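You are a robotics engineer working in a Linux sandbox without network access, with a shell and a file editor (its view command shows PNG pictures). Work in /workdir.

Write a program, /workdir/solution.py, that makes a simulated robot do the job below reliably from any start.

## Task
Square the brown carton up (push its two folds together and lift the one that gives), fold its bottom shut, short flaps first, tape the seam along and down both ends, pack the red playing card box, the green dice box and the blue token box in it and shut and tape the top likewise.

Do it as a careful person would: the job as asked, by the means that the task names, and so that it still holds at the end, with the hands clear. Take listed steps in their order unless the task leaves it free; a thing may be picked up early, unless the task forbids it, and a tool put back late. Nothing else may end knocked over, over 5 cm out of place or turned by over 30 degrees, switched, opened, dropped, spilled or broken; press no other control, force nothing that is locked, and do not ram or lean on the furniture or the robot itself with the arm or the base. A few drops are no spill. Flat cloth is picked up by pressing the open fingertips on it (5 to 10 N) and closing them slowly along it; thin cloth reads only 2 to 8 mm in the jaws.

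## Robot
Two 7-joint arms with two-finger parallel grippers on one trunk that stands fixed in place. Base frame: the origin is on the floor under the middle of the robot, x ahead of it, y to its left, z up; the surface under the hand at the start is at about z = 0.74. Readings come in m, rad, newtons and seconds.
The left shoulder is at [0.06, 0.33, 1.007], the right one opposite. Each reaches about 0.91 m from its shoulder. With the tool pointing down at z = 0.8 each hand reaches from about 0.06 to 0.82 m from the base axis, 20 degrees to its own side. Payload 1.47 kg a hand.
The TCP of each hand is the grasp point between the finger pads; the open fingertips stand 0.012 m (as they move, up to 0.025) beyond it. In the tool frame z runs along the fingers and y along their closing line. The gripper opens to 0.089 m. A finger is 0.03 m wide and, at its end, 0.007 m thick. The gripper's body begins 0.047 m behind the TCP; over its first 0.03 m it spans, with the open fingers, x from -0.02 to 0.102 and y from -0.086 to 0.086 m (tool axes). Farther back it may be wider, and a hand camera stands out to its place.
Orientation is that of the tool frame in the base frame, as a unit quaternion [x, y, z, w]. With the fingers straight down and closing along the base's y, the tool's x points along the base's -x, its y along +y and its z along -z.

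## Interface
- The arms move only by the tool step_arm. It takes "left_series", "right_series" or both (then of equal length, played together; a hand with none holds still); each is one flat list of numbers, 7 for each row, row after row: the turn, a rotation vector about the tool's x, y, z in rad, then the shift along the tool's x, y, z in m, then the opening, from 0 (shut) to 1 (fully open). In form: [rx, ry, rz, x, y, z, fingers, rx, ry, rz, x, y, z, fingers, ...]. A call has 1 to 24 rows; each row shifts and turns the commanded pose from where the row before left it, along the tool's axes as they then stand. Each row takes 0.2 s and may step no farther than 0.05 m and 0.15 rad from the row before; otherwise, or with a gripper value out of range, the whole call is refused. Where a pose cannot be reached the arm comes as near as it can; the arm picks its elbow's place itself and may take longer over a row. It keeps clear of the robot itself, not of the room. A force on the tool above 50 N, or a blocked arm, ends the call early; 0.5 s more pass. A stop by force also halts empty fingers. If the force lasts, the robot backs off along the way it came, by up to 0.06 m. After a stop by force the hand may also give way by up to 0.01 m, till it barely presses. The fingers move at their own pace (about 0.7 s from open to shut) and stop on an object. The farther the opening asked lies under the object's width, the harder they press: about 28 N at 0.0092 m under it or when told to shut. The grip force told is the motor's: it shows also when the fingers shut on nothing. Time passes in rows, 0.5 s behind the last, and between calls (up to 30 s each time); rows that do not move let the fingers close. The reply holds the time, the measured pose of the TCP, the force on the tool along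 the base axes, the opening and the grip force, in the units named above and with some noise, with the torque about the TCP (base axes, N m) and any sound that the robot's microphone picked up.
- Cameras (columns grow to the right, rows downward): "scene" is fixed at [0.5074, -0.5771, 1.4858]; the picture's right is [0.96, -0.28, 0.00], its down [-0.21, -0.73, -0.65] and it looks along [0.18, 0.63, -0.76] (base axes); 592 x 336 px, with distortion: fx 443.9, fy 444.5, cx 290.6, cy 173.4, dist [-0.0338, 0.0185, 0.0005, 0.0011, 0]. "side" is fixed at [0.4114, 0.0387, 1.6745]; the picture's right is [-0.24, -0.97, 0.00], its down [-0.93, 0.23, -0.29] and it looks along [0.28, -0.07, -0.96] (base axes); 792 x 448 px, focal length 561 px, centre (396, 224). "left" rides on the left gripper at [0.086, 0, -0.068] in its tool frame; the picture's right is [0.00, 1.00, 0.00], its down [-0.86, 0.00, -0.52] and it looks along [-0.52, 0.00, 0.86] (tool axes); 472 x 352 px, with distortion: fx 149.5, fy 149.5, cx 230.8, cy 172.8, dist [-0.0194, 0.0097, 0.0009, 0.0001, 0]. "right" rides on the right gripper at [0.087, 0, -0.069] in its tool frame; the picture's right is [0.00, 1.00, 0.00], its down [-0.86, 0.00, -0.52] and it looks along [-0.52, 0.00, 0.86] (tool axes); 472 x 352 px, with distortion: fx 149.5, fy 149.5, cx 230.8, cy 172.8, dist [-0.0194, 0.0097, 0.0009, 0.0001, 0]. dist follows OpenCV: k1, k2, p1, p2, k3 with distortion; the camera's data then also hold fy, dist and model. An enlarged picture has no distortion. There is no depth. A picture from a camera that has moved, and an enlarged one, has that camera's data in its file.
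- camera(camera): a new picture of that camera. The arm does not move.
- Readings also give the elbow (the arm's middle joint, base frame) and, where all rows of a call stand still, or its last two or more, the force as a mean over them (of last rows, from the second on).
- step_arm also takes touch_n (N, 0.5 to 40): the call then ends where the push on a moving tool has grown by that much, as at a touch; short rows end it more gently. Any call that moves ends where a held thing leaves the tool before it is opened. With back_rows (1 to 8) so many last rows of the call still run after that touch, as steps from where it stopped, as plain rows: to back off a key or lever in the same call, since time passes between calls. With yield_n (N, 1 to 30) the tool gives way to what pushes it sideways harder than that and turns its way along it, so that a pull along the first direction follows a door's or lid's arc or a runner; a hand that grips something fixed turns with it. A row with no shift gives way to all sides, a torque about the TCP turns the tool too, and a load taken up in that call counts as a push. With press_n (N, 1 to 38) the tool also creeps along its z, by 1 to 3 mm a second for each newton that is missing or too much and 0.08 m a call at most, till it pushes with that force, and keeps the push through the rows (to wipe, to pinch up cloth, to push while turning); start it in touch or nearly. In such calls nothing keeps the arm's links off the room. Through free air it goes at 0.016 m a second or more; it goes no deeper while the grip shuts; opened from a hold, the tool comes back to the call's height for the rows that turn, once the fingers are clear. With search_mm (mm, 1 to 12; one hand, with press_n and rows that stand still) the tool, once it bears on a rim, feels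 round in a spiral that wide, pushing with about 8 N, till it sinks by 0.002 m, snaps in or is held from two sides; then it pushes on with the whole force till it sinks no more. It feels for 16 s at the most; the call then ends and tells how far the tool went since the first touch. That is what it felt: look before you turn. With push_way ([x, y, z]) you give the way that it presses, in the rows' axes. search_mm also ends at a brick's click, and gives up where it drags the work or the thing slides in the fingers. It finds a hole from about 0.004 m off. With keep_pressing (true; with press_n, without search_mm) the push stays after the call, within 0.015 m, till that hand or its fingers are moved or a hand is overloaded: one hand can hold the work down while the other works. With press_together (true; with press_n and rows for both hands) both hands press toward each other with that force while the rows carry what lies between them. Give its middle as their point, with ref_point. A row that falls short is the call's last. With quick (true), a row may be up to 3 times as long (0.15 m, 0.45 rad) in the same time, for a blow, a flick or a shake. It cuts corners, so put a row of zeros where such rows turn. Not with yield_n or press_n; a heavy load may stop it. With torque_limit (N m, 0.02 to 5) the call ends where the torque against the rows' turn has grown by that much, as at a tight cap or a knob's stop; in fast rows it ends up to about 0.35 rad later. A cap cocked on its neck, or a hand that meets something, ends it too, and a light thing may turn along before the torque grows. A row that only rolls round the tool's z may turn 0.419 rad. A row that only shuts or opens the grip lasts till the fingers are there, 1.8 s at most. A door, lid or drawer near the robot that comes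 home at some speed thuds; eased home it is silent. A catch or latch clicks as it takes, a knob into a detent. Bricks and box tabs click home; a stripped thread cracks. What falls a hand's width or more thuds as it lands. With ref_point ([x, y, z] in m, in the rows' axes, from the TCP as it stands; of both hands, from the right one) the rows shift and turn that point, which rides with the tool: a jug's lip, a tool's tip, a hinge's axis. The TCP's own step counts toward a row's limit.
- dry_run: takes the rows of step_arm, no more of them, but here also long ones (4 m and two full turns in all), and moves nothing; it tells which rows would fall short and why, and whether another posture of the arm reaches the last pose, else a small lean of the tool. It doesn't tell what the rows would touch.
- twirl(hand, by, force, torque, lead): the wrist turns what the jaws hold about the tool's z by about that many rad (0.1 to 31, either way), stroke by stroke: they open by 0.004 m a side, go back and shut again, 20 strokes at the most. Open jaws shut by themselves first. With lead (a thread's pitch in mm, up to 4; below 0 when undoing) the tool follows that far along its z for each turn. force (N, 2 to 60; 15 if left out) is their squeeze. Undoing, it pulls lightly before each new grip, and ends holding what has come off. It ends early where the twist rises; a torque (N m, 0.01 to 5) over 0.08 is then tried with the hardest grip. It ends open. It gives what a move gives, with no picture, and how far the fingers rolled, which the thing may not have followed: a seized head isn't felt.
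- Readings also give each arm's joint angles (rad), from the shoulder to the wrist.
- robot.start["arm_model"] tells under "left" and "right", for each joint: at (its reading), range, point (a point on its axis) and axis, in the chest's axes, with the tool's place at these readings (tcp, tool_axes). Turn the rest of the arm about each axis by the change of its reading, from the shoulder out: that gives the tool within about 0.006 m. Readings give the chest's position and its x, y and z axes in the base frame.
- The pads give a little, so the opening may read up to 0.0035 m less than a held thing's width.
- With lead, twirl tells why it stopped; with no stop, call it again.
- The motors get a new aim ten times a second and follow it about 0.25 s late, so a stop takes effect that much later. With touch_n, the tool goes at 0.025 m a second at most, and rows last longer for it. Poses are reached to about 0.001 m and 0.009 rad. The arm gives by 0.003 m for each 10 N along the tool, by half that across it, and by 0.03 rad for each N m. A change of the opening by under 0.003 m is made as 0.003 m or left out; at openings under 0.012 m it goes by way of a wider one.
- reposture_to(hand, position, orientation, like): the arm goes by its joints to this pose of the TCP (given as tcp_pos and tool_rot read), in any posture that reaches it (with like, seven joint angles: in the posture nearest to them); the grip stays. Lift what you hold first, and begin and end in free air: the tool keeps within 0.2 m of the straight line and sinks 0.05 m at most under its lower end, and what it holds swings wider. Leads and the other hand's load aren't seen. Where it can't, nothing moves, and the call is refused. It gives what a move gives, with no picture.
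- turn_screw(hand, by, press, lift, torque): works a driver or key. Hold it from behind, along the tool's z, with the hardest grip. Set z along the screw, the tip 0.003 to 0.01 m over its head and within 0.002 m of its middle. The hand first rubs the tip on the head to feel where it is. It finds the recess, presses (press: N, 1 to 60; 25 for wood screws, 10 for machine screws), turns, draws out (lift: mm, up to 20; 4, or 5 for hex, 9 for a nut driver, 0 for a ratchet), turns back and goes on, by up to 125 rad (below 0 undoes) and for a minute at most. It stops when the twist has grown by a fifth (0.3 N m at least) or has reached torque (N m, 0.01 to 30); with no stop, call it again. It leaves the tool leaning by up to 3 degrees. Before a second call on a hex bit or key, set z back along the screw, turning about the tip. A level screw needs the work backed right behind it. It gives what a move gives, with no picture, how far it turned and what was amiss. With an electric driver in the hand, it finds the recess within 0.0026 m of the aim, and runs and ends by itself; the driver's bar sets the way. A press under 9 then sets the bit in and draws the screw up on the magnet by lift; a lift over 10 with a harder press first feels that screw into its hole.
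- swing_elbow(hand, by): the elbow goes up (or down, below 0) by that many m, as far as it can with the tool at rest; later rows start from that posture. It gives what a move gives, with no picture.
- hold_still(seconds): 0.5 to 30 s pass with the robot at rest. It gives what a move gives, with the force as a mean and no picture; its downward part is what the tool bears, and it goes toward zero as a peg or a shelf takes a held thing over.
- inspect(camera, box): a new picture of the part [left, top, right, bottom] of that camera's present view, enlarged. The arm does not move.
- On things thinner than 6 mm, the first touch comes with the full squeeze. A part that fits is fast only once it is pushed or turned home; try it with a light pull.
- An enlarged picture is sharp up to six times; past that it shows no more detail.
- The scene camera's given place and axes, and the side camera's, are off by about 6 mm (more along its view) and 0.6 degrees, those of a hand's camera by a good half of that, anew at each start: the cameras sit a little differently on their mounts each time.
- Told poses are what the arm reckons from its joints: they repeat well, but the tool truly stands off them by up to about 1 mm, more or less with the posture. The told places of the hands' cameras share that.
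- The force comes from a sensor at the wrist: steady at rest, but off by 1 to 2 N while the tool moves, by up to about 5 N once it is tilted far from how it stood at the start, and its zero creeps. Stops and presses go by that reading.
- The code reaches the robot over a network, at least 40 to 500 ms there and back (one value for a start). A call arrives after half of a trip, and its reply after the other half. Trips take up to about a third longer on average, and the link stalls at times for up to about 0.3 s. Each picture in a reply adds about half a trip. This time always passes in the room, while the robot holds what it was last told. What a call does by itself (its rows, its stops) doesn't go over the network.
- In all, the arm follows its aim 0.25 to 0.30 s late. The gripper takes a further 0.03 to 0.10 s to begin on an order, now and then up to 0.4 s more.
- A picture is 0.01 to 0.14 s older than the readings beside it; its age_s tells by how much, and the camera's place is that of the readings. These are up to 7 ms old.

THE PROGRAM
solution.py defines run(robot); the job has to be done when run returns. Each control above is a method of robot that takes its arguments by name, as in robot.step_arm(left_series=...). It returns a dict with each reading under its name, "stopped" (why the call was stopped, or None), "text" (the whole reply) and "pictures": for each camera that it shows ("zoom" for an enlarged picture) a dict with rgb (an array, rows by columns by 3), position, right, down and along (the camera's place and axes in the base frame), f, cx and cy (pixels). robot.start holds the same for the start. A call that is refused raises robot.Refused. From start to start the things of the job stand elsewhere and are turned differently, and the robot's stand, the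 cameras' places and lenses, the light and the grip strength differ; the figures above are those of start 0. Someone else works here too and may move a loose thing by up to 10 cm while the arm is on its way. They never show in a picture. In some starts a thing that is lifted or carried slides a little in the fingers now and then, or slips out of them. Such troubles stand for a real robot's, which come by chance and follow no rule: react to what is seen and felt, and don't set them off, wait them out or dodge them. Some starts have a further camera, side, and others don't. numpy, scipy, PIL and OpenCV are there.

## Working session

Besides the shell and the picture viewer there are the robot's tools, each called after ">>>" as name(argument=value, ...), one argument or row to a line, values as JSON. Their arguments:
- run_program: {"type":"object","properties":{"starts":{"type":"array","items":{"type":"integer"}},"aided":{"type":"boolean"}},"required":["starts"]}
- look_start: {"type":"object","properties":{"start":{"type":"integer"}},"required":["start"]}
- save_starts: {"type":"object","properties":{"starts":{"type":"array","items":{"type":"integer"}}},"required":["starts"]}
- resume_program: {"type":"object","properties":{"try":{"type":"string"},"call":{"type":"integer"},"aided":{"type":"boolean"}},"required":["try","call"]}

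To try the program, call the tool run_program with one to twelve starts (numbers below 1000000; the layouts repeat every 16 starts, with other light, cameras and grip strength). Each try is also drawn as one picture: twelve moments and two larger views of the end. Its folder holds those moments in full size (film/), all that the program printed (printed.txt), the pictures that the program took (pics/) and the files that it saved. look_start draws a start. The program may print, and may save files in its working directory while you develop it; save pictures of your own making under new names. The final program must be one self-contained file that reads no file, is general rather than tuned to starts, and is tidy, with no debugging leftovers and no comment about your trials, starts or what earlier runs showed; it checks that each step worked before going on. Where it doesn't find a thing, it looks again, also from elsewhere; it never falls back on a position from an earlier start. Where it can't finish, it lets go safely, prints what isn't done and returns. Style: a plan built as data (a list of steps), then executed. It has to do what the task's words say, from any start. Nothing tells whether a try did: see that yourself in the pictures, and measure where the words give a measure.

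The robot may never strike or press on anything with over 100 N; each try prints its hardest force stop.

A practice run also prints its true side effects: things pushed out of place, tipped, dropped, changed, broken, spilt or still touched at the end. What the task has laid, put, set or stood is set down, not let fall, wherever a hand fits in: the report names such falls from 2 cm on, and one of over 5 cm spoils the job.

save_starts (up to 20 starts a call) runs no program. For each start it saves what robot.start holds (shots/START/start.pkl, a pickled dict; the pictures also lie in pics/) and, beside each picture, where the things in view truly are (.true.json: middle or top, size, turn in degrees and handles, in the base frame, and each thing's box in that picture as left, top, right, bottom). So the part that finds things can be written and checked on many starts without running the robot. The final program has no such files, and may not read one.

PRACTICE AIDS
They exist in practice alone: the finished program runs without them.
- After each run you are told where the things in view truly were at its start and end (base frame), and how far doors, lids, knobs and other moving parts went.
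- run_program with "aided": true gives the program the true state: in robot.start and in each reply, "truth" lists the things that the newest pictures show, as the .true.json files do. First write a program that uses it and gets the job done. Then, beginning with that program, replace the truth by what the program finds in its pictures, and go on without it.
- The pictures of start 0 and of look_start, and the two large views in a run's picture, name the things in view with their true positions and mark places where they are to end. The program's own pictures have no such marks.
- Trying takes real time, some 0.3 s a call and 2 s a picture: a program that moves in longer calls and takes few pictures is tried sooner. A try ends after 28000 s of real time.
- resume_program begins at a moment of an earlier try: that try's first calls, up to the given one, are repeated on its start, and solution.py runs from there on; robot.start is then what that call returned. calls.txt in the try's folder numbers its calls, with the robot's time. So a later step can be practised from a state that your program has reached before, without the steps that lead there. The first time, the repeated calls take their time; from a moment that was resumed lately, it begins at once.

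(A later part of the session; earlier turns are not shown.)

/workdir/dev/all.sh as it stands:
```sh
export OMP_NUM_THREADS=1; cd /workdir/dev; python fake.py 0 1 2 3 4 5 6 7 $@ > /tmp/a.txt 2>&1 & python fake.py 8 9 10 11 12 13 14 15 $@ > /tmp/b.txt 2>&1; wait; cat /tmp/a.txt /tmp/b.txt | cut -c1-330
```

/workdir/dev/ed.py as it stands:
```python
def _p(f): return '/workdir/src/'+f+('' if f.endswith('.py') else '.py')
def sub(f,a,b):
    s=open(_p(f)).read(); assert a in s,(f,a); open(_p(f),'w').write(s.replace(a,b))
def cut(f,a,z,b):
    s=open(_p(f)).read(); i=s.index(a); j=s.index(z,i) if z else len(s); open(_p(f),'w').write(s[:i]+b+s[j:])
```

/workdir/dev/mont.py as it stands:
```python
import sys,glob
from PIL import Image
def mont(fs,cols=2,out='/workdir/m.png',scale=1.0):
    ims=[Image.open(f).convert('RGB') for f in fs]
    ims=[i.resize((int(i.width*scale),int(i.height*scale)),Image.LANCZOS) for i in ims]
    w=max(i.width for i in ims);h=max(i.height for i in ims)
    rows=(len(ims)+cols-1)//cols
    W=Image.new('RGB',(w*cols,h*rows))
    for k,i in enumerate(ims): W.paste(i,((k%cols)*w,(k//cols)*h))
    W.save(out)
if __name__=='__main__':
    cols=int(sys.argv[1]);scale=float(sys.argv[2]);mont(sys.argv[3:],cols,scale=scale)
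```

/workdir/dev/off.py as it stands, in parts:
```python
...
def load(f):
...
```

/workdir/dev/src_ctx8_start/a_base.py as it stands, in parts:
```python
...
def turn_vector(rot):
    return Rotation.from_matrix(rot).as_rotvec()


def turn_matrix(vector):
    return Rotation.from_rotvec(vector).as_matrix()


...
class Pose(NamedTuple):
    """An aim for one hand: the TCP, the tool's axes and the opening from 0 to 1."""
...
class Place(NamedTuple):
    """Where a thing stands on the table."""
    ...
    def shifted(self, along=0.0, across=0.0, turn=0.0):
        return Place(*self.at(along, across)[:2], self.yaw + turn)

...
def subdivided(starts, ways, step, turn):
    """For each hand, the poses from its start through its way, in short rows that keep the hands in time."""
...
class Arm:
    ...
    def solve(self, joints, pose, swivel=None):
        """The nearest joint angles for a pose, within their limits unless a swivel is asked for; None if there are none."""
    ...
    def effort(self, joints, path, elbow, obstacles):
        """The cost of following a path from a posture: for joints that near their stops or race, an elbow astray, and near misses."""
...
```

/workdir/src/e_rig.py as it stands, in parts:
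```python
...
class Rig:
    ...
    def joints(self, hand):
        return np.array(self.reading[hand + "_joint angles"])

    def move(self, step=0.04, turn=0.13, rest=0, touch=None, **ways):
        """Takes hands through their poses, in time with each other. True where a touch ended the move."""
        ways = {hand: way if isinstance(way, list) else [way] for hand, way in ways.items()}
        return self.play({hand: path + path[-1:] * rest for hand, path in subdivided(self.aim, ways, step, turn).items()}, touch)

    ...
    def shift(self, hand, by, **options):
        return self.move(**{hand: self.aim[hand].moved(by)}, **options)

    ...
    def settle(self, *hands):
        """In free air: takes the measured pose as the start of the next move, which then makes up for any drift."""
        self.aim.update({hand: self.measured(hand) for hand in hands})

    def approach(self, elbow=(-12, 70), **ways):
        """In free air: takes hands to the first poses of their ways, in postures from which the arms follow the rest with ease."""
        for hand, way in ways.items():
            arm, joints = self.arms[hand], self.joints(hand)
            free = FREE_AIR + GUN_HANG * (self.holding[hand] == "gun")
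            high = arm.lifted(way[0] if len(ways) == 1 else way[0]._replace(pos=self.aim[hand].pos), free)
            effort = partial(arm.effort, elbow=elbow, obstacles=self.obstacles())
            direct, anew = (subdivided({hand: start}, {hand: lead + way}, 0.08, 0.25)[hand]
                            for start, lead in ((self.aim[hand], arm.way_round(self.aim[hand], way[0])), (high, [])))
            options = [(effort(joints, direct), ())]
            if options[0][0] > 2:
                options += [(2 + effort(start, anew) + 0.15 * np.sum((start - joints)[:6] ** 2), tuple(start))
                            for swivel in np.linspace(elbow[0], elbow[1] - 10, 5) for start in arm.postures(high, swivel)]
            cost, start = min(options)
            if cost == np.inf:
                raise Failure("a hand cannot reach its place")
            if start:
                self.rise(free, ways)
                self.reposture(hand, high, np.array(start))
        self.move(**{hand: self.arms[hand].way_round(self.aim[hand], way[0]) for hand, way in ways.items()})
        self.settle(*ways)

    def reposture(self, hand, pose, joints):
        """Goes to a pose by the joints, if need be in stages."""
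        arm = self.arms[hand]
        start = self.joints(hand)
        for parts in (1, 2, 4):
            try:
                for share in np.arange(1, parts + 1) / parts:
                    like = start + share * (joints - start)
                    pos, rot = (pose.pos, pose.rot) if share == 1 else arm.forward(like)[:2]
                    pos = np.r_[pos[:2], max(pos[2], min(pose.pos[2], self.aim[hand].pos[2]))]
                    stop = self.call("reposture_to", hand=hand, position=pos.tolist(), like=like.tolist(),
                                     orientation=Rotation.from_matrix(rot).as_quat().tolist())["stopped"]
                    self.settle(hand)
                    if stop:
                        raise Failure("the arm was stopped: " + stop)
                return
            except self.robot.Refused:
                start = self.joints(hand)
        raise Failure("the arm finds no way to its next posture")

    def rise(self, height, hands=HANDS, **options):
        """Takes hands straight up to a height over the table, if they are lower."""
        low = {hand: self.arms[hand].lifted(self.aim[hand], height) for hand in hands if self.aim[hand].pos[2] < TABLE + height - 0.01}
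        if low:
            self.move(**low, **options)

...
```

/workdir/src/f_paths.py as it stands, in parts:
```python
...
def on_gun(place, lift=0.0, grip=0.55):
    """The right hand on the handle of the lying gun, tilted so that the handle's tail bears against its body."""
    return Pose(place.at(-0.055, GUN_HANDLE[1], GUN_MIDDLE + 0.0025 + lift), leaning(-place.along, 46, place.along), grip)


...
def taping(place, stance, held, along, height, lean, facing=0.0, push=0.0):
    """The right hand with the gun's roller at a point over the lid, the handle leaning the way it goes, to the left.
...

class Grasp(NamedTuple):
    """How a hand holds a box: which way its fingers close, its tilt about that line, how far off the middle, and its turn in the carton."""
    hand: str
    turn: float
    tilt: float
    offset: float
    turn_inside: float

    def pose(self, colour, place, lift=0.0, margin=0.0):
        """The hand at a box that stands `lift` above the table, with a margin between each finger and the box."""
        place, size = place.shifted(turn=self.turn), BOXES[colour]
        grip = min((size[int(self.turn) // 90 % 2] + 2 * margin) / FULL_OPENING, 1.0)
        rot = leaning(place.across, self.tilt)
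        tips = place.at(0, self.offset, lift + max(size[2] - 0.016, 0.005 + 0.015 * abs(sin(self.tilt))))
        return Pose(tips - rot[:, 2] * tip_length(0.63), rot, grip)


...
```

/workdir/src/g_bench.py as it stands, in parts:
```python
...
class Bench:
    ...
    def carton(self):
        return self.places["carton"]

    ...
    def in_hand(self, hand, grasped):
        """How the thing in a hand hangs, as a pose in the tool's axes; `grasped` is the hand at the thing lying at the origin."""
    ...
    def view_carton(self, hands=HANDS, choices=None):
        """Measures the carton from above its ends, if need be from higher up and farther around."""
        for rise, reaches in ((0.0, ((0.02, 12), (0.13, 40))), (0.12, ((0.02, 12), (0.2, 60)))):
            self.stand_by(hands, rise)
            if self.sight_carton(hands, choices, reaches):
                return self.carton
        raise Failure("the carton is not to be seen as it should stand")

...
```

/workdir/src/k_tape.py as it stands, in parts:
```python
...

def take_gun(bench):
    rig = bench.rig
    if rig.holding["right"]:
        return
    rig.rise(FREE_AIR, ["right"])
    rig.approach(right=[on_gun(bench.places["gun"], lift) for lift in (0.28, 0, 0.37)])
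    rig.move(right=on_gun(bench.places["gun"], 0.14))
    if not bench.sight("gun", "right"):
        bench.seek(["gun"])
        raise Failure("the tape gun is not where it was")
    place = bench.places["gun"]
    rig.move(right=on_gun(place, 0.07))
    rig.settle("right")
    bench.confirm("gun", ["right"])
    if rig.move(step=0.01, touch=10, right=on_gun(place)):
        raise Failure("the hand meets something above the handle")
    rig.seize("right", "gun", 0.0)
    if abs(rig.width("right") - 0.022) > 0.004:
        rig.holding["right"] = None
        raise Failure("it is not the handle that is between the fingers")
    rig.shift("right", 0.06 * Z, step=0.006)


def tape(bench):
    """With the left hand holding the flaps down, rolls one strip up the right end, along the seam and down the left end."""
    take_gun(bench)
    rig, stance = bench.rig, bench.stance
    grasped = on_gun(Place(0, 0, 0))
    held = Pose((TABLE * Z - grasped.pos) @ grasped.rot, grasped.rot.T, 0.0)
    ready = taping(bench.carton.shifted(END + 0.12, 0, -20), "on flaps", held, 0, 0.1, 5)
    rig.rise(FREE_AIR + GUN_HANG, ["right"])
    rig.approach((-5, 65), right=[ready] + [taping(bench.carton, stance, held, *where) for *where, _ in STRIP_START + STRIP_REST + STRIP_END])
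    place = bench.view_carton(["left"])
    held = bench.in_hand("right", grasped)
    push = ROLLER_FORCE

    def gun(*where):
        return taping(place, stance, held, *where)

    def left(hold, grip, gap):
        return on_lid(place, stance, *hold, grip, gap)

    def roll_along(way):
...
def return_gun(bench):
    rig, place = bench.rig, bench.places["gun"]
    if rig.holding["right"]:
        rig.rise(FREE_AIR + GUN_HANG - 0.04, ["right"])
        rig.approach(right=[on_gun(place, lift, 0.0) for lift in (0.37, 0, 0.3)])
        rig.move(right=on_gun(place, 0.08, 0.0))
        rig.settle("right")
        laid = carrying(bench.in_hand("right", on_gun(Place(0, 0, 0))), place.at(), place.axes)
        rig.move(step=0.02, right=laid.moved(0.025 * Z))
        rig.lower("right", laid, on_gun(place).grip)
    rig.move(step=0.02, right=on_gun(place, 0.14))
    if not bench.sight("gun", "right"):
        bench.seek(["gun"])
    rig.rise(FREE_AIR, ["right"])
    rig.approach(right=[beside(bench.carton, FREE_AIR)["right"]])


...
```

>>> resume_program(
  try="053_start2",
  call=114,
  aided=true,
)

```text
start 2: the program ran to its end; ended at 215 s after 7 calls; force stops 0; side effects: prize tape gun is still touched; picture: runs/054_start2/film.png
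truly, at the start (base frame, m): brown carton middle [0.469, 0.0, 0.742], turned -71.0 degrees; red playing card box middle [0.653, 0.164, 0.75], turned 170.0 degrees; brown carton inside top [0.431, -0.013, 0.813], turned -71.0 degrees; green dice box middle [0.754, 0.114, 0.758], turned 84.0 degrees; blue token box middle [0.436, 0.17, 0.756], turned 110.0 degrees; brown carton back bottom flap middle [0.437, -0.159, 0.751], turned to 0.0 degrees (shut 90.0, open 0.0); brown carton back wall middle [0.514, -0.132, 0.751], turned to 178.0 degrees (shut 90.0, open 0.0); brown carton right bottom flap middle [0.451, -0.186, 0.744], turned to -0.0 degrees (shut 90.0, open 0.0); brown carton right wall middle [0.524, -0.161, 0.744], turned to 2.0 degrees (shut 90.0, open 0.0); brown carton front bottom flap middle [0.392, -0.026, 0.742], turned to 0.0 degrees (shut 90.0, open 0.0); brown carton left bottom flap middle [0.386, 0.003, 0.748], turned to 0.0 degrees (shut 90.0, open 0.0); brown carton back top flap middle [0.591, -0.105, 0.751], turned to 0.0 degrees (shut 90.0, open 0.0); brown carton left wall middle [0.459, 0.029, 0.748], turned to 2.0 degrees (shut 90.0, open 0.0); brown carton right top flap middle [0.597, -0.135, 0.744], turned to -0.0 degrees (shut 90.0, open 0.0); brown carton left top flap middle [0.532, 0.054, 0.748], turned to 0.0 degrees (shut 90.0, open 0.0); brown carton front top flap middle [0.545, 0.027, 0.742], turned to 0.0 degrees (shut 90.0, open 0.0)
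truly, at the end (base frame, m): brown carton middle [0.417, -0.159, 0.856], turned -74.0 degrees; red playing card box middle [0.653, 0.164, 0.75], turned 170.0 degrees; brown carton inside top [0.486, -0.139, 0.896], turned -74.0 degrees; green dice box middle [0.754, 0.114, 0.758], turned 84.0 degrees; blue token box middle [0.436, 0.17, 0.756], turned 110.0 degrees; red tape gun middle [0.544, -0.391, 1.176], turned -89.0 degrees; brown carton left bottom flap middle [0.468, -0.073, 0.9], turned to 87.3 degrees (shut 90.0, open 0.0); brown carton left wall middle [0.458, -0.039, 0.856], turned to 91.2 degrees (shut 90.0, open 0.0); brown carton front bottom flap middle [0.44, -0.152, 0.929], turned to 41.6 degrees (shut 90.0, open 0.0); brown carton back bottom flap middle [0.531, -0.122, 0.929], turned to 41.9 degrees (shut 90.0, open 0.0); brown carton left top flap middle [0.458, -0.039, 0.779], turned to -0.0 degrees (shut 90.0, open 0.0); brown carton back wall middle [0.554, -0.116, 0.856], turned to 88.8 degrees (shut 90.0, open 0.0); brown carton right bottom flap middle [0.503, -0.201, 0.899], turned to 88.1 degrees (shut 90.0, open 0.0); brown carton front top flap middle [0.418, -0.158, 0.775], turned to 0.9 degrees (shut 90.0, open 0.0); brown carton back top flap middle [0.554, -0.116, 0.775], turned to 0.1 degrees (shut 90.0, open 0.0); brown carton right wall middle [0.514, -0.235, 0.856], turned to 91.2 degrees (shut 90.0, open 0.0)
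truly, parts that move: brown carton back bottom flap turns from 90 (shut) to 0 (open) degrees: 0 at the start, -1 to 85 on the way, 41.9 at the end; brown carton back wall turns from 90 (shut) to 0 (open) degrees: 178 at the start, 45 to 178 on the way, 88.8 at the end; brown carton right bottom flap turns from 90 (shut) to 0 (open) degrees: -0 at the start, -0 to 168.5 on the way, 88.1 at the end; brown carton right wall turns from 90 (shut) to 0 (open) degrees: 2 at the start, 2 to 135 on the way, 91.2 at the end; brown carton front bottom flap turns from 90 (shut) to 0 (open) degrees: 0 at the start, -0.7 to 84.4 on the way, 41.6 at the end; brown carton left bottom flap turns from 90 (shut) to 0 (open) degrees: 0 at the start, 0 to 162.7 on the way, 87.3 at the end; brown carton back top flap turns from 90 (shut) to 0 (open) degrees: 0 at the start, -0.4 to 0.5 on the way, 0.1 at the end; brown carton left wall turns from 90 (shut) to 0 (open) degrees: 2 at the start, 2 to 135 on the way, 91.2 at the end
[ 0.543 -0.368  1.23 ] [ 0.69 -0.11 -0.72] [ 0.0364 -0.0175  0.0422] 0.0221 [-0.4, -0.4, -3.7] [0.17, 0.02, 0.05]
[ 0.543 -0.368  1.23 ] [ 0.69 -0.11 -0.72] [ 0.0367 -0.0184  0.042 ] 0.0221 [0.0, -0.2, -3.8] [0.15, 0.05, 0.03]
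[ 0.543 -0.368  1.23 ] [ 0.69 -0.11 -0.72] [ 0.0367 -0.0174  0.0419] 0.0221 [0.0, -0.4, -3.8] [0.17, 0.05, 0.05]
```

```bash
cd /workdir; ls runs/054_start2/pics | grep png; python dev/mont.py 2 1 runs/054_start2/pics/*scene.png runs/053_start2/film/10_227s.png
```

```text
142_right.png
143_scene.png
144_left.png
146_right.png
148_right.png
```

View /workdir/m.png

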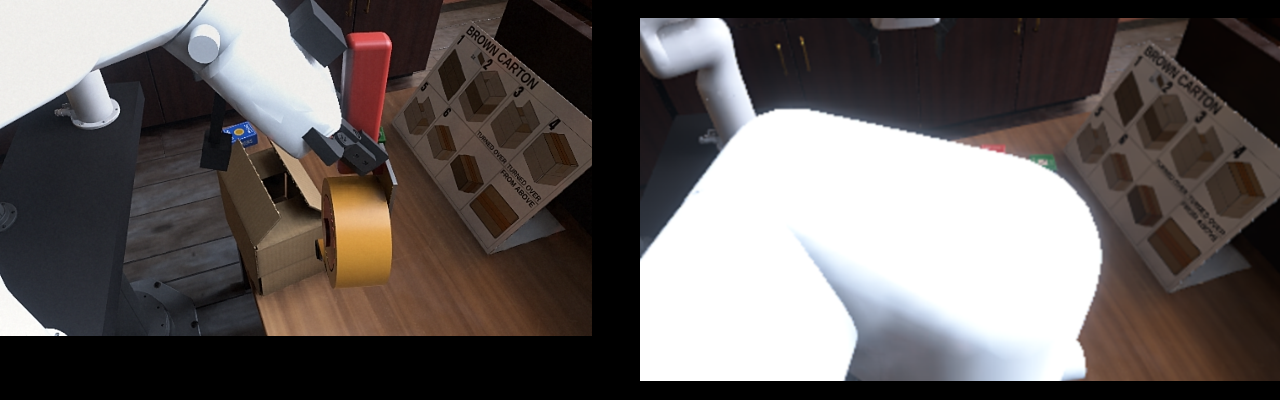

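```bash
cd /workdir; awk '($1>=246 && $1<=323)' runs/053_start15/log.txt | grep "HELD\|lower\|GRASP\|TROUBLE\|FIT\|SIGHT" | cut -c1-135;  awk '($1>=352 && $1<=364)' runs/053_start15/log.txt | cut -c1-150; sed -n '/^class Arm/,$p' src/a_base.py
```

```text
246 FIT upright n2 at [  0.516  -0.177 -78.444] sup 0.69 {1: -52, 3: -54} ERR 0.3 -2.5 -0.6 z 0.1 | walls 91 flaps [-53, 0, -53, 0] 1.3
249 SIGHT red True [0.537 0.126 7.182] err 1.0 -0.4 0.2
249 GRASP red 1.3 left way 0 tilt -15 off 0.019 in 0
253 SIGHT red True [0.536 0.125 6.629] err 0.4 -1.2 -0.4
259 FIT upright n1 at [  0.515  -0.173 -78.481] sup 0.75 {} ERR -0.6 1.1 -0.6 z 0.1 | walls 91 flaps [-53, 0, -53, 0] 0.2s
260 HELD red slip [-0.3 -1.7 -0.6] [ 1.9 -0.  -0.8] err [-1.1  0.5 -0.1]
262 t506 pack>lower L F[ 0.8  0.3 -2.1] w58.1/16 e1.2 sw25 q[-0.8  1.   1.5] 
263 t507 pack>lower L F[ 0.4  0.4 -1.2] w58.1/16 e9.2 sw26 q[-0.8  1.   1.5] TEXT stopped in row 4 (left hand): the force on the tool c
264 t508 pack>lower L F[ 0.6  0.2 -1. ] w68.4/0 e0.1 sw26 q[-0.8  1.   1.5] 
267 SIGHT red True [  0.515  -0.174 101.278] err -0.1 0.1 -0.7
271 SIGHT green True [  0.485   0.012 137.101] err 0.8 -0.9 -0.9
271 GRASP green 0.1 left way 0 tilt -5 off 0.004 in 0
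275 SIGHT green True [  0.486   0.013 136.995] err 2.0 0.1 -1.0
281 FIT upright n1 at [  0.516  -0.175 -77.951] sup 0.67 {} ERR 0.5 -0.4 -0.2 z 0.1 | walls 91 flaps [-53, 0, -53, 0] 0.2s
282 HELD green slip [-0.  -3.2 -3.7] [ 0.  -0.  -0.6] err [-2.8  0.2 -2.5]
284 t546 pack>lower L F[ 0.3  0.6 -0.7] w51.1/17 e5.3 sw14 q[-0.4  1.   1.3] TEXT stopped in row 23 (left hand): the force on the tool 
285 t548 pack>lower L F[ 0.5  0.6 -1.2] w62.4/0 e0.0 sw14 q[-0.4  1.   1.3] 
288 SIGHT green True [  0.482  -0.183 102.171] err -0.0 -0.4 -0.8
292 SIGHT blue True [ 0.669  0.133 61.16 ] err 0.8 -0.2 -0.8
292 GRASP blue 0.5 left way 180 tilt -15 off -0.006 in 0
296 SIGHT blue True [ 0.667  0.134 61.123] err -0.7 1.0 -0.9
302 FIT upright n1 at [  0.515  -0.174 -78.436] sup 0.71 {} ERR -0.2 0.6 -0.7 z 0.1 | walls 91 flaps [-53, 0, -53, 0] 0.2s
303 HELD blue slip [  0.4  10.6 -10.4] [ 6.6 -0.  -0.3] err [ -8.4  -2.1 -11.9]
305 t580 pack>lower L F[-0.2  0.5 -2.6] w54.5/18 e65.4 sw6 q[-0.6  1.   1.4] TEXT stopped in row 8 (left hand): the force on the tool c
305 TROUBLE Failure('the blue token box meets something on its way down') lower:816<pack:1743
309 FIT upright n1 at [  0.515  -0.171 -78.488] sup 0.73 {} ERR -1.3 3.1 -0.7 z 0.1 | walls 91 flaps [-53, 0, -53, 0] 0.2s
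310 HELD blue slip [ 0.8 10.5 -9.8] [ 7.1 -0.  -0.1] err [-9.  -1.2 -9.9]
312 t592 pack>lower L F[ 0.1  0.4 -3.5] w54.5/18 e64.0 sw5 q[-0.5  1.   1.4] TEXT stopped in row 9 (left hand): the force on the tool c
312 TROUBLE Failure('the blue token box meets something on its way down') lower:816<pack:1743
316 FIT upright n1 at [  0.516  -0.171 -78.621] sup 0.66 {} ERR -1.2 3.1 -0.4 z 0.1 | walls 91 flaps [-53, 0, -53, 0] 0.2s
317 HELD blue slip [ 0.5 -0.3 -1.3] [-4.5  0.  -0.4] err [-1.4 -0.8 -2.1]
319 t606 pack>lower L F[ 0.9  0.4 -2.3] w54.5/17 e7.1 sw7 q[-0.3  1.   1.2] TEXT stopped in row 23 (left hand): the force on the tool c
320 t607 pack>lower L F[ 0.5  0.3 -1.4] w64.8/0 e0.3 sw7 q[-0.3  1.   1.2] 
323 SIGHT blue True [  0.542  -0.166 103.433] err -3.3 -0.6 1.4
352 SIGHT gun True [  0.635  -0.436 342.725] err 2.8 1.4 -1.3
353 t680 take_gun R F[0.1 1.2 0.7] w48.7/0 e0.9 sw43 q[ 0.9 -0.9 -1.1] 
354 SIGHT gun True [  0.635  -0.435 342.669] err 2.6 1.5 -1.3
355 t684 take_gun R F[0.3 0.8 1.1] w48.7/0 e0.5 sw50 q[ 0.7 -1.1 -1. ] 
356 t686 take_gun>seize R F[-0.1  0.5  0.8] w22.1/28 e0.9 sw50 q[ 0.7 -1.1 -1. ] 
357 t688 take_gun R F[ 0.2  0.8 -3.4] w22.1/28 e1.3 sw44 q[ 0.9 -1.  -1.1] 
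357 ===== 21 tape the top
358 t691 tape>rise R F[ 0.1  1.1 -3.4] w22.1/28 e2.0 sw53 q[ 2.  -1.4 -2.4] 
358 REFUSED reposture_to it found no way there; nothing moved
358 REFUSED reposture_to it found no way there; nothing moved
358 REFUSED reposture_to it found no way there; nothing moved
358 TROUBLE Failure('the arm finds no way to its next posture') reposture:875<approach:853<tape:1523
359 t693 let_go>let_go>back_off R F[ 0.4  0.7 -3.6] w22.1/28 e1.4 sw53 q[ 2.  -1.4 -2.4] 
360 t694 let_go>let_go>back_off L F[-0.1  0.6 -1.1] w88.8/0 e0.4 sw-0 q[0.2 0.8 1.1] 
361 t696 let_go>let_go>back_off L F[ 0.1  0.6 -1.1] w88.8/0 e1.2 sw0 q[0.2 1.2 1.2] 
361 REFUSED reposture_to it found no way there; nothing moved
361 REFUSED reposture_to it found no way there; nothing moved
361 REFUSED reposture_to it found no way there; nothing moved
361 TROUBLE Failure('the arm finds no way to its next posture') reposture:875<approach:853<tape:1523
362 t698 let_go>let_go>back_off R F[ 0.5  0.8 -3.5] w22.1/28 e0.9 sw53 q[ 2.  -1.4 -2.4] 
363 t699 let_go>let_go>back_off L F[ 0.   0.4 -1. ] w88.8/0 e1.1 sw0 q[0.2 1.2 1.2] 
363 REFUSED reposture_to it found no way there; nothing moved
363 REFUSED reposture_to it found no way there; nothing moved
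363 REFUSED reposture_to it found no way there; nothing moved
363 TROUBLE Failure('the arm finds no way to its next posture') reposture:875<approach:853<tape:1523
364 t700 let_go>let_go>back_off R F[ 0.3  0.4 -3.5] w22.1/28 e0.6 sw53 q[ 2.  -1.4 -2.4] 
class Arm:
    """Kinematics of one arm, used to choose its posture and to tell what it can reach."""

    def __init__(self, hand, model, chest):
        self.hand = hand
        self.rest = np.array(model["at"])
        self.limits = np.array(model["range"])
        self.points = np.array(model["point"]) + chest
        self.axes = np.array([unit(axis) for axis in model["axis"]])
        self.tcp = np.array(model["tcp"]) + chest
        self.rot = Rotation.from_matrix(np.array(model["tool_axes"]).T).as_matrix()
        self.shoulder = self.points[1]

    def forward(self, joints):
        """The TCP, the tool's axes, and a point on each joint's axis with its direction."""
        turns = turn_matrix(self.axes * (joints - self.rest)[:, None])
        rot, shift, points, axes = np.eye(3), np.zeros(3), [], []
        for point, axis, turn in zip(self.points, self.axes, turns):
            points.append(rot @ point + shift)
            axes.append(rot @ axis)
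            shift = shift + rot @ (point - turn @ point)
            rot = rot @ turn
        return rot @ self.tcp + shift, rot @ self.rot, np.array(points), np.array(axes)

    def links(self, joints):
        """The middles of balls of LINK_RADIUS that enclose the elbow, the forearm and the wrist."""
        _, rot, points, axes = self.forward(joints)
        return np.array([points[3], points[6], points[6] - 0.1 * rot[:, 2],
                         *(points[5] + SIDE[self.hand] * (aside * axes[5] - back * axes[4]) for back, aside in (
                             (0.28, 0), (0.22, 0), (0.16, 0), (0.1, -0.02), (0.05, -0.04), (0, -0.04), (0, 0), (0, 0.04)))])

    def swivel(self, joints):
        """How far the elbow is swung outward from straight up."""
        points = self.forward(joints)[2]
        line = unit(points[4] - self.shoulder)
        up = unit(Z - line * line[2])
        elbow = points[3] - self.shoulder
        return np.degrees(np.arctan2(SIDE[self.hand] * elbow @ np.cross(line, up), elbow @ up))

    def stretch(self, pose):
        """How far the wrist is from the shoulder in a pose."""
        line = (pose.pos - self.shoulder) @ pose.rot
        return np.hypot(np.hypot(line[0], line[1]) - 0.076, line[2] - 0.247)

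    def twist(self, pose):
        """How far the camera is turned outward from straight ahead of the arm; the wrist can do from -180 to 160."""
        return wrap(SIDE[self.hand] * (yaw_of(pose.pos - self.shoulder) - yaw_of(np.cross(Z, pose.rot[:, 1]))) + 12) - 12

    def way_round(self, start, goal):
        """Poses from one with the fingers downward to another, turning the way round that the wrist allows."""
        turn = np.radians(wrap(yaw_of(goal.pos - self.shoulder) - yaw_of(start.pos - self.shoulder))
                          - SIDE[self.hand] * (self.twist(goal) - self.twist(start))) * Z
        lean = turn_vector((turn_matrix(turn) @ start.rot).T @ goal.rot)
        return [self.within_reach(Pose(start.pos + share * (goal.pos - start.pos),
                                       turn_matrix(share * turn) @ start.rot @ turn_matrix(share * lean), goal.grip))
                for share in (0.2, 0.4, 0.6, 0.8)] + [goal]

    def within_reach(self, pose):
        """The pose, drawn level toward the shoulder as far as need be."""
        for _ in range(40):
            if self.stretch(pose) < FULL_STRETCH - 0.015:
                break
            pose = pose.moved(0.01 * unit((self.shoulder - pose.pos) * (1, 1, 0)))
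        return pose

    def lifted(self, pose, height):
        """The pose at no less than a height over the table, and within reach."""
        return self.within_reach(pose.moved(max(TABLE + height - pose.pos[2], 0) * Z))

    def postures(self, pose, swivel):
        """The sets of joint angles that give a pose with the elbow swung out by an angle."""
        bearing = np.radians(yaw_of(pose.pos - 0.247 * pose.rot[:, 2] - self.shoulder))
        side, found = SIDE[self.hand], []
        for wrist in (1.0, -1.0):
            joints = np.array([bearing + 0.8 * side, -0.3, -0.8 * side, 2.0, 0.0, wrist, 0.0])
            left_over = self.forward(joints)[1].T @ pose.rot
            joints[6] = np.arctan2(left_over[1, 0] - left_over[0, 1], left_over[0, 0] + left_over[1, 1])
            joints = self.solve(joints, pose, swivel)
            if joints is not None:
                twin = np.r_[joints[:3] * (1, -1, 1) + (np.pi, 0, np.pi), joints[3:]]
                found += [each for each in wrap(np.array([joints, twin]), 2 * np.pi) if self.room(each).min() > 0.02]
        return found

    def solve(self, joints, pose, swivel=None):
        """The nearest joint angles for a pose, within their limits unless a swivel is asked for; None if there are none."""
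        for _ in range(40):
            pos, rot, points, axes = self.forward(joints)
            error = np.r_[pose.pos - pos, 0.3 * turn_vector(pose.rot @ rot.T)]
            jacobian = np.vstack([np.cross(axes, pos - points).T, 0.3 * axes.T])
            if swivel is not None:
                swung = self.swivel(joints)
                error = np.r_[error, 0.1 * np.radians(swivel - swung)]
                swing = [np.radians(self.swivel(joints + 1e-4 * joint) - swung) * 1e3 for joint in np.eye(7)[:4]]
                jacobian = np.vstack([jacobian, swing + [0.0] * 3])
            if np.linalg.norm(error) < 5e-4:
                return joints
            change = jacobian.T @ np.linalg.solve(jacobian @ jacobian.T + 1e-4 * np.eye(len(error)), error)
            joints = joints + change * min(1.0, 0.3 / np.abs(change).max())
            if swivel is None:
                joints = np.clip(joints, *self.limits.T)
        return None

    def room(self, joints):
        return np.minimum(joints - self.limits[:, 0], self.limits[:, 1] - joints)

    def effort(self, joints, path, elbow, obstacles):
        """The cost of following a path from a posture: for joints that near their stops or race, an elbow astray, and near misses."""
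        track = [joints]
        for pose in path:
            track.append(self.solve(track[-1], pose))
            if track[-1] is None:
                return np.inf
        swivels = [self.swivel(each) for each in track]
        links = np.concatenate([self.links(each) for each in track])
        return (lacking([np.min(track, 0) - EASY_ANGLES[0], EASY_ANGLES[1] - np.max(track, 0)], 0, 0.12)
                + lacking([min(swivels) - elbow[0], elbow[1] - max(swivels)], 0, 12)
                + lacking(0.5, np.abs(np.diff(track, axis=0)).max(), 0.2)
                + lacking(clearance(links, obstacles) - LINK_RADIUS, 0.03, 0.006))
```

```bash
cd /workdir/dev; python - <<'E'
from ed import *
sub('f_paths','''class Grasp(NamedTuple):''','''def gun_way(gun, carton, stance):
    """From above the gun's place to beside the carton: the hand rolls half round, which turns the gun nose down."""
    grasped = on_gun(Place(0, 0, 0))
    ready = taping(carton.shifted(END + 0.12, 0, -20), stance, Pose((TABLE * Z - grasped.pos) @ grasped.rot, grasped.rot.T, 0.0), 0, 0.05, 5)
    lifted = on_gun(gun, ready.pos[2] - TABLE - 0.12)
    lean = turn_vector(ready.rot @ turn_matrix(np.pi * Z) @ lifted.rot.T)
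    return [Pose(lifted.pos + share * (ready.pos - lifted.pos), turn_matrix(share * lean) @ lifted.rot @ turn_matrix(-share * np.pi * Z), 0.0)
            for share in np.linspace(0, 1, 9)]


class Grasp(NamedTuple):''')
sub('k_tape','''    rig.approach(right=[on_gun(bench.places["gun"], lift) for lift in (0.28, 0, 0.37)])
    rig.move(right=on_gun(bench.places["gun"], 0.14))
''','''    place = bench.places["gun"]
    rig.approach(right=[on_gun(place, 0.28), on_gun(place), *gun_way(place, bench.carton, bench.stance)])
    rig.move(right=on_gun(place, 0.14))
''')
sub('k_tape','''    rig.shift("right", 0.06 * Z, step=0.006)
''','''    rig.shift("right", 0.06 * Z, step=0.006)
    rig.move(right=gun_way(place, bench.carton, bench.stance))
''')
cut('k_tape','''    grasped = on_gun(Place(0, 0, 0))
    held = Pose(''','''    push = ROLLER_FORCE''','''    ready = gun_way(bench.places["gun"], bench.carton, stance)[-1]
    held = bench.in_hand("right", on_gun(Place(0, 0, 0)))
    rig.rise(ready.pos[2] - TABLE, ["right"])
    rig.approach((-5, 65), right=[ready] + [taping(bench.carton, stance, held, *where) for *where, _ in STRIP_START + STRIP_REST + STRIP_END])
    place = bench.view_carton(["left"])
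''')
cut('k_tape','''        rig.rise(FREE_AIR + GUN_HANG - 0.04''','''        rig.settle("right")
        laid''','''        way = gun_way(place, bench.carton, bench.stance)
        way = way[np.argmax([np.sum(pose.rot * rig.aim["right"].rot) for pose in way])::-1] + [on_gun(place, 0.08, 0.0)]
        rig.rise(way[0].pos[2] - TABLE, ["right"])
        rig.approach(right=way + [on_gun(place)])
        rig.move(right=way)
''')
E
sed -n '70,$p' fake.py; bash all.sh r
```

```text
        arm=np.concatenate([np.linspace(P[3],P[5],6),np.linspace(P[5],e['pose'].pos-.15*e['pose'].rot[:,2],4)])
        flag('armz',e,arm[:,2].min()-TABLE,.12); flag('mast',e,np.linalg.norm(arm[:,:2]-(-.1,0),axis=1).min(),.2)
        e['L']=b.rig.arms[h].links(e['q']); flag('armleaf',e,clearance(e['L'],b.blocks('leaflet'))-LINK_RADIUS,.015); flag('armcarton',e,clearance(e['L'],b.blocks('carton'))-LINK_RADIUS,.012)
        pts=hand_points(round(float(e['pose'].grip),1))[::5]@e['pose'].rot.T+e['pose'].pos
        if b.rig.holding[h]=='gun':
            g=on_gun(Place(0,0,0)); gp=(edge_points(stood(gun_blocks(),Place(0,0,0)),.02)-g.pos)@g.rot@e['pose'].rot.T+e['pose'].pos; pts=np.r_[pts,gp]
            if 'repost' in e['w']: flag('guncarton',e,clearance(gp,b.blocks('carton')),.04); flag('gunlow',e,gp[:,2].min()-TABLE,.12)
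        e['pts']=pts
        for k in b.places:
            if k in b.packed or k==b.rig.holding[h] or k=='gun' and 'gun' in e['w'] or k in cur.arguments or 'slide_box' in e['w'] and k in BOXES: continue
            if k=='carton' and not any(w in e['w'] for w in('repost','approach','stand_by','gun')) or k=='carton' and 'rise' in e['w']: continue
            flag(k,e,clearance(pts,b.blocks(k)),.008 if k!='carton' else .003)
        if o:
            flag('hands',e,min(clearance(pts,hand_blocks(o['pose'])),clearance(o['pts'],hand_blocks(e['pose']))),.008)
            flag('arms',e,np.linalg.norm(e['L'][:,None]-o['L'],axis=-1).min()-2*LINK_RADIUS,.02)
    next(b.overviews()); b.rig.robot.check=check; out=[]
    for i,cur in list(enumerate(PLAN))[2:stop]:
        try: cur.action(b,*cur.arguments)
        except Failure as e: out.append('%d FAIL %s'%(i,e)); b.rig.holding=dict.fromkeys(HANDS); stop=0
        out+=['%d %s %s %s'%(i,w,k,'%.1f'%v if k[0] in 'Js' else int(1e3*v)) for k,(v,w) in worst.items()]; worst.clear()
        if not stop: break
    print('L%d'%n,np.round(b.carton,2),'t%.0f'%b.rig.robot.t,'rep',','.join(b.rig.robot.rep) if 'r' in sys.argv else len(b.rig.robot.rep),' | '.join(out))
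if __name__=='__main__':
    stop=[int(a[5:]) for a in sys.argv if a.startswith('stop=')]
    for n in [int(a) for a in sys.argv[1:] if a.isdigit()] or range(16): dry(n,*stop)
L0 [  0.51  -0.18 -82.8 ] t579 rep tapeL,tapeL 
L1 [  0.45  -0.21 -76.8 ] t584 rep rollR,take_gR,tapeL,tapeL 9 tapeR J7 0.1
L2 [  0.49  -0.15 -76.8 ] t598 rep tapeL,tapeL,spreadL,fold_lL,tapeL,tapeL 
L3 [  0.46  -0.28 -84.  ] t614 rep tapeR,tapeL,rollR,take_gR,tapeL 21 tapeR J7 0.0
L4 [  0.46  -0.16 -74.4 ] t577 rep take_gR,tapeL,rollR,spreadL,packL,tapeL,tapeL 
L5 [  0.46  -0.31 -88.8 ] t614 rep squareR,take_gR,tapeL,rollR,packR,packR,tapeL 16 pick_uR blue 7
L6 [  0.46  -0.27 -84.  ] t617 rep fold_sR,take_gR,tapeL,rollR,packR,packR,tapeL 
L7 [  0.45  -0.28 -84.  ] t660 rep make_rL,take_gR,tapeL,rollR,tapeL 4 squareL green 7 | 15 pick_uR green 5
L8 [  0.49  -0.27 -87.6 ] t626 rep take_gR,tapeL,rollR,packR,packR,take_gR,tapeR,tapeL 21 repostR gunlow 51
L9 [  0.49  -0.22 -84.  ] t607 rep take_gR,tapeR,tapeL,returnR,take_gR,tapeR,tapeL 9 repostR gunlow 58 | 10 repostR gunlow 55 | 21 repostR gunlow 45 | 21 tapeR J7 0.1
L10 [  0.47  -0.26 -84.  ] t621 rep tapeL,spreadR,packR,tapeL 21 tapeR J7 0.1
L11 [  0.46  -0.25 -81.6 ] t620 rep make_rR,take_gR,tapeL,rollR,tapeR,tapeL 
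L12 [  0.46  -0.21 -78.  ] t595 rep make_rR,take_gR,tapeL,packL,take_gR,tapeL,returnR 8 seizeR armcarton 4 | 10 lowerR armcarton 10
L13 [  0.45  -0.24 -79.2 ] t606 rep rollR,tapeL,tapeL 9 tapeR J7 0.1
L14 [  0.45  -0.21 -76.8 ] t596 rep take_gR,tapeL,returnR,fold_sL,tapeL 
L15 [  0.51  -0.18 -84.  ] t603 rep make_rR,take_gR,tapeR,tapeL,returnR,packL,take_gR,tapeL 21 tapeR J7 0.1
```

```bash
cd /workdir/dev; grep -n "EASY_ANGLES =" ../src/a_base.py; python - <<'E'
from ed import *
sub('e_rig','''    def reposture(self''','''    def ease_elbow(self, hand, way, elbow):
        """In free air: swings the elbow to where the arm follows a way with most ease, the hand staying where it is."""
        arm, pose = self.arms[hand], self.aim[hand]
        path = subdivided({hand: pose}, {hand: way}, 0.08, 0.25)[hand]
        postures = [arm.solve(self.joints(hand), pose, swivel) for swivel in (None, *range(*elbow, 5))]
        best = min((each for each in postures if each is not None), key=lambda each: arm.effort(each, path, elbow, self.obstacles()))
        if np.abs(best - self.joints(hand)).max() > 0.1:
            self.reposture(hand, pose, best)

    def reposture(self''')
sub('k_tape','''    rig.approach((-5, 65), right=[ready] + [taping(bench.carton, stance, held, *where) for *where, _ in STRIP_START + STRIP_REST + STRIP_END])
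''','''    strip = [ready] + [taping(bench.carton, stance, held, *where) for *where, _ in STRIP_START + STRIP_REST + STRIP_END]
    rig.ease_elbow("right", strip, (-5, 65))
    rig.approach((-5, 65), right=strip)
''')
E
bash all.sh r; python fake.py 9 v stop=11 | grep -n "gun\|tape" | grep -v " l sw" | awk 'NR<=16 || NR%5==0' | cut -c1-110; python -c "
import pickle; print(pickle.load(open('/workdir/shots/9/start.pkl','rb'))['arm_model']['right']['range'])"
```

```text
167:EASY_ANGLES = np.array([(-2.5, -1.7, -2.5, 0.25, -1.8, -0.6, -2.8), (2.5, 1.7, 2.5, 2.85, 1.8, 2.7, 2.8)])
L0 [  0.51  -0.18 -82.8 ] t593 rep tapeR,tapeL,rollR,tapeR,tapeL,returnR 
L1 [  0.45  -0.21 -76.8 ] t594 rep rollR,take_gR,tapeR,tapeL,rollR,tapeR,tapeL 
L2 [  0.49  -0.15 -76.8 ] t611 rep tapeR,tapeL,tapeL,returnR,rollR,spreadL,fold_lL,tapeR,tapeL,tapeL 21 tapeR J7 0.1
L3 [  0.46  -0.28 -84.  ] t603 rep tapeR,tapeL,packR,packR,tapeL 
L4 [  0.46  -0.16 -74.4 ] t577 rep take_gR,tapeL,rollR,spreadL,packL,tapeL,tapeL 
L5 [  0.46  -0.31 -88.8 ] t620 rep squareR,take_gR,tapeR,tapeL,rollR,packR,packR,tapeR,tapeL 16 pick_uR blue 7
L6 [  0.46  -0.27 -84.  ] t617 rep fold_sR,take_gR,tapeR,tapeL,packR,packR,tapeL 
L7 [  0.45  -0.28 -84.  ] t660 rep make_rL,take_gR,tapeL,rollR,tapeL 4 squareL green 7 | 15 pick_uR green 5
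L8 [  0.49  -0.27 -87.6 ] t626 rep take_gR,tapeL,rollR,packR,packR,take_gR,tapeR,tapeL 21 repostR gunlow 51
L9 [  0.49  -0.22 -84.  ] t610 rep take_gR,tapeR,tapeL,returnR,take_gR,tapeR,tapeL,returnR 9 repostR gunlow 58 | 10 repostR gunlow 55 | 22 repostR guncarton 36 | 22 repostR gunlow 41
L10 [  0.47  -0.26 -84.  ] t628 rep tapeR,tapeL,rollR,take_gR,tapeR,tapeL 
L11 [  0.46  -0.25 -81.6 ] t618 rep make_rR,take_gR,tapeL,rollR,tapeR,tapeL 
L12 [  0.46  -0.21 -78.  ] t605 rep make_rR,take_gR,tapeR,tapeL,returnR,rollR,packL,take_gR,tapeL,returnR 8 seizeR armcarton 4 | 10 lowerR armcarton -2
L13 [  0.45  -0.24 -79.2 ] t612 rep rollR,tapeR,tapeL,tapeR,tapeL 
L14 [  0.45  -0.21 -76.8 ] t595 rep take_gR,tapeR,tapeL,fold_sL,tapeL 
L15 [  0.51  -0.18 -84.  ] t609 rep make_rR,take_gR,tapeR,tapeL,returnR,packL,take_gR,tapeR,tapeL,returnR 
52:take_gun>rise r sw29 [ 1.4 -0.4 -1.3  1.8 -0.1  1.5  1.5]
53:take_gun>approach>reposture r sw6 [-1.8  0.1  1.6  2.1 -0.2  0.3  0.1]
54:take_gun>approach r sw7 [-1.5  0.1  1.3  2.1 -0.2  0.2  0.1]
55:take_gun r sw-4 [-0.2  0.3 -0.2  2.1 -1.  -0.2  0.9]
56:take_gun r sw-17 [ 0.2  0.6 -0.6  2.2 -0.7 -0.5  0.8]
57:take_gun r sw-24 [ 0.2  0.8 -0.6  2.1 -0.6 -0.6  0.7]
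58:take_gun>seize r sw-24 [ 0.2  0.8 -0.6  2.1 -0.6 -0.6  0.7]
59:take_gun r sw-18 [ 0.2  0.6 -0.6  2.2 -0.7 -0.5  0.8]
60:take_gun r sw37 [-2.2  0.6  2.2  2.2 -1.   0.7 -1.1]
61:take_gun r sw57 [-2.2  0.9  2.4  2.3 -1.1  1.1 -2.4]
62:tape>approach>rise r sw58 [-2.2  0.9  2.4  2.  -1.   1.2 -2.5]
63:tape>approach>reposture r sw40 [ 0.7 -0.7 -0.6  2.1 -0.8  1.  -2.7]
64:tape>approach r sw38 [ 0.6 -0.7 -0.7  2.3 -0.9  0.8 -2.6]
72:tape r sw38 [ 0.7 -0.8 -0.8  2.6 -1.   0.5 -2.6]
73:tape>roll_along r sw34 [ 0.7 -0.7 -0.7  2.6 -1.   0.5 -2.6]
74:tape>roll_along r sw37 [ 0.7 -0.8 -0.7  2.6 -1.   0.6 -2.6]
78:tape>roll_along r sw39 [ 0.8 -0.8 -0.6  2.5 -0.9  0.7 -2.7]
85:tape>roll_along r sw16 [ 0.8 -0.6 -0.3  2.4 -0.9  0.8 -2.4]
90:tape>roll_along r sw1 [ 1.   0.2  0.1  1.8 -1.1  1.5 -2.2]
95:tape>roll_along r sw1 [ 1.   0.2  0.1  1.9 -1.1  1.4 -2. ]
103:return_gun>approach>reposture r sw60 [-2.1  0.9  2.4  2.  -1.1  1.2 -2.5]
108:return_gun>lower r sw24 [-0.9  0.8  0.6  1.9 -2.6  0.2  2.1]
113:L9 [  0.49  -0.22 -84.  ] t257 rep 4 9 repostR gunlow 58 | 10 repostR gunlow 55
[[-3.05433, 3.05433], [-2.02458, 2.05949], [-3.05433, 3.05433], [-0.05236, 3.15905], [-3.05433, 3.05433], [-1.65806, 3.10669], [-3.05433, 3.05433]]
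```

```bash
cd /workdir/dev; python - <<'E'
from ed import *
cut('f_paths','def gun_way(','    lifted = on_gun','''GUN_GRASP = on_gun(Place(0, 0, 0))
GUN_HELD = Pose((TABLE * Z - GUN_GRASP.pos) @ GUN_GRASP.rot, GUN_GRASP.rot.T, 0.0)


def gun_way(gun, carton, stance):
    """From above the gun's place to beside the carton: the hand rolls half round, which turns the gun nose down."""
    ready = taping(carton.shifted(END + 0.12, 0, -20), stance, GUN_HELD, 0, 0.05, 5)
''')
sub('k_tape','''def take_gun(bench):''','''def strip_way(bench):
    return [taping(bench.carton, bench.stance, GUN_HELD, *where) for *where, _ in STRIP_START + STRIP_REST + STRIP_END]


def take_gun(bench):''')
sub('k_tape','''    rig.approach(right=[on_gun(place, 0.28), on_gun(place), *gun_way(place, bench.carton, bench.stance)])
''','''    ahead = gun_way(place, bench.carton, bench.stance) + ([] if bench.attempt % 2 else strip_way(bench))
    rig.approach(right=[on_gun(place, 0.28), on_gun(place), *ahead])
''')
cut('k_tape','''    held = bench.in_hand("right", on_gun(Place(0, 0, 0)))
''','''    push = ROLLER_FORCE''','''    rig.rise(ready.pos[2] - TABLE, ["right"])
    rig.approach((-5, 65), right=[ready, *strip_way(bench)])
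    place = bench.view_carton(["left"])
    held = bench.in_hand("right", GUN_GRASP)
''')
sub('k_tape','bench.in_hand("right", on_gun(Place(0, 0, 0)))','bench.in_hand("right", GUN_GRASP)')
sub('e_rig','''            arm, joints = self.arms[hand], self.joints(hand)
            free = FREE_AIR + GUN_HANG * (self.holding[hand] == "gun")
''','''            free = FREE_AIR
            if self.holding[hand] == "gun":
                free += GUN_HANG
                self.ease_elbow(hand, way, elbow)
            arm, joints = self.arms[hand], self.joints(hand)
''')
E
bash all.sh r
```

```text
L0 [  0.51  -0.18 -82.8 ] t593 rep tapeR,tapeL,returnR,returnR,tapeR,tapeL,returnR 
L1 [  0.45  -0.21 -76.8 ] t594 rep rollR,take_gR,tapeR,tapeL,rollR,tapeR,tapeL 
L2 [  0.49  -0.15 -76.8 ] t616 rep tapeR,tapeL,tapeL,returnR,rollR,spreadL,spreadR,fold_lL,tapeR,tapeL,tapeL,returnR 21 tapeR J7 0.1
L3 [  0.46  -0.28 -84.  ] t603 rep tapeR,tapeL,packR,packR,tapeL 
L4 [  0.46  -0.16 -74.4 ] t577 rep take_gR,tapeL,rollR,spreadL,packL,tapeL,tapeL 
L5 [  0.46  -0.31 -88.8 ] t620 rep squareR,take_gR,tapeR,tapeL,rollR,packR,packR,tapeR,tapeL 16 pick_uR blue 7
L6 [  0.46  -0.27 -84.  ] t617 rep fold_sR,take_gR,tapeR,tapeL,packR,packR,tapeL 
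L7 [  0.45  -0.28 -84.  ] t660 rep make_rL,take_gR,tapeL,rollR,tapeL 4 squareL green 7 | 15 pick_uR green 5
L8 [  0.49  -0.27 -87.6 ] t622 rep take_gR,tapeL,rollR,packR,packR,take_gR,tapeL 
L9 [  0.49  -0.22 -84.  ] t606 rep take_gR,tapeR,tapeL,returnR,tapeR,tapeL,returnR 10 approaR J7 -0.0 | 10 lowerR armcarton 11 | 20 take_gR J7 0.0 | 21 repostR J7 0.1
L10 [  0.47  -0.26 -84.  ] t625 rep tapeR,tapeL,rollR,take_gR,tapeL 
L11 [  0.46  -0.25 -81.6 ] t615 rep make_rR,take_gR,tapeL,returnR,tapeL 
L12 [  0.46  -0.21 -78.  ] t599 rep make_rR,take_gR,tapeR,tapeL,returnR,packL,take_gR,tapeL,returnR 8 seizeR armcarton 4 | 10 lowerR armcarton 6
L13 [  0.45  -0.24 -79.2 ] t612 rep rollR,tapeR,tapeL,tapeR,tapeL 
L14 [  0.45  -0.21 -76.8 ] t595 rep take_gR,tapeL,returnR,fold_sL,tapeL 
L15 [  0.51  -0.18 -84.  ] t607 rep make_rR,take_gR,tapeR,tapeL,returnR,packL,take_gR,tapeR,tapeL,returnR 
```

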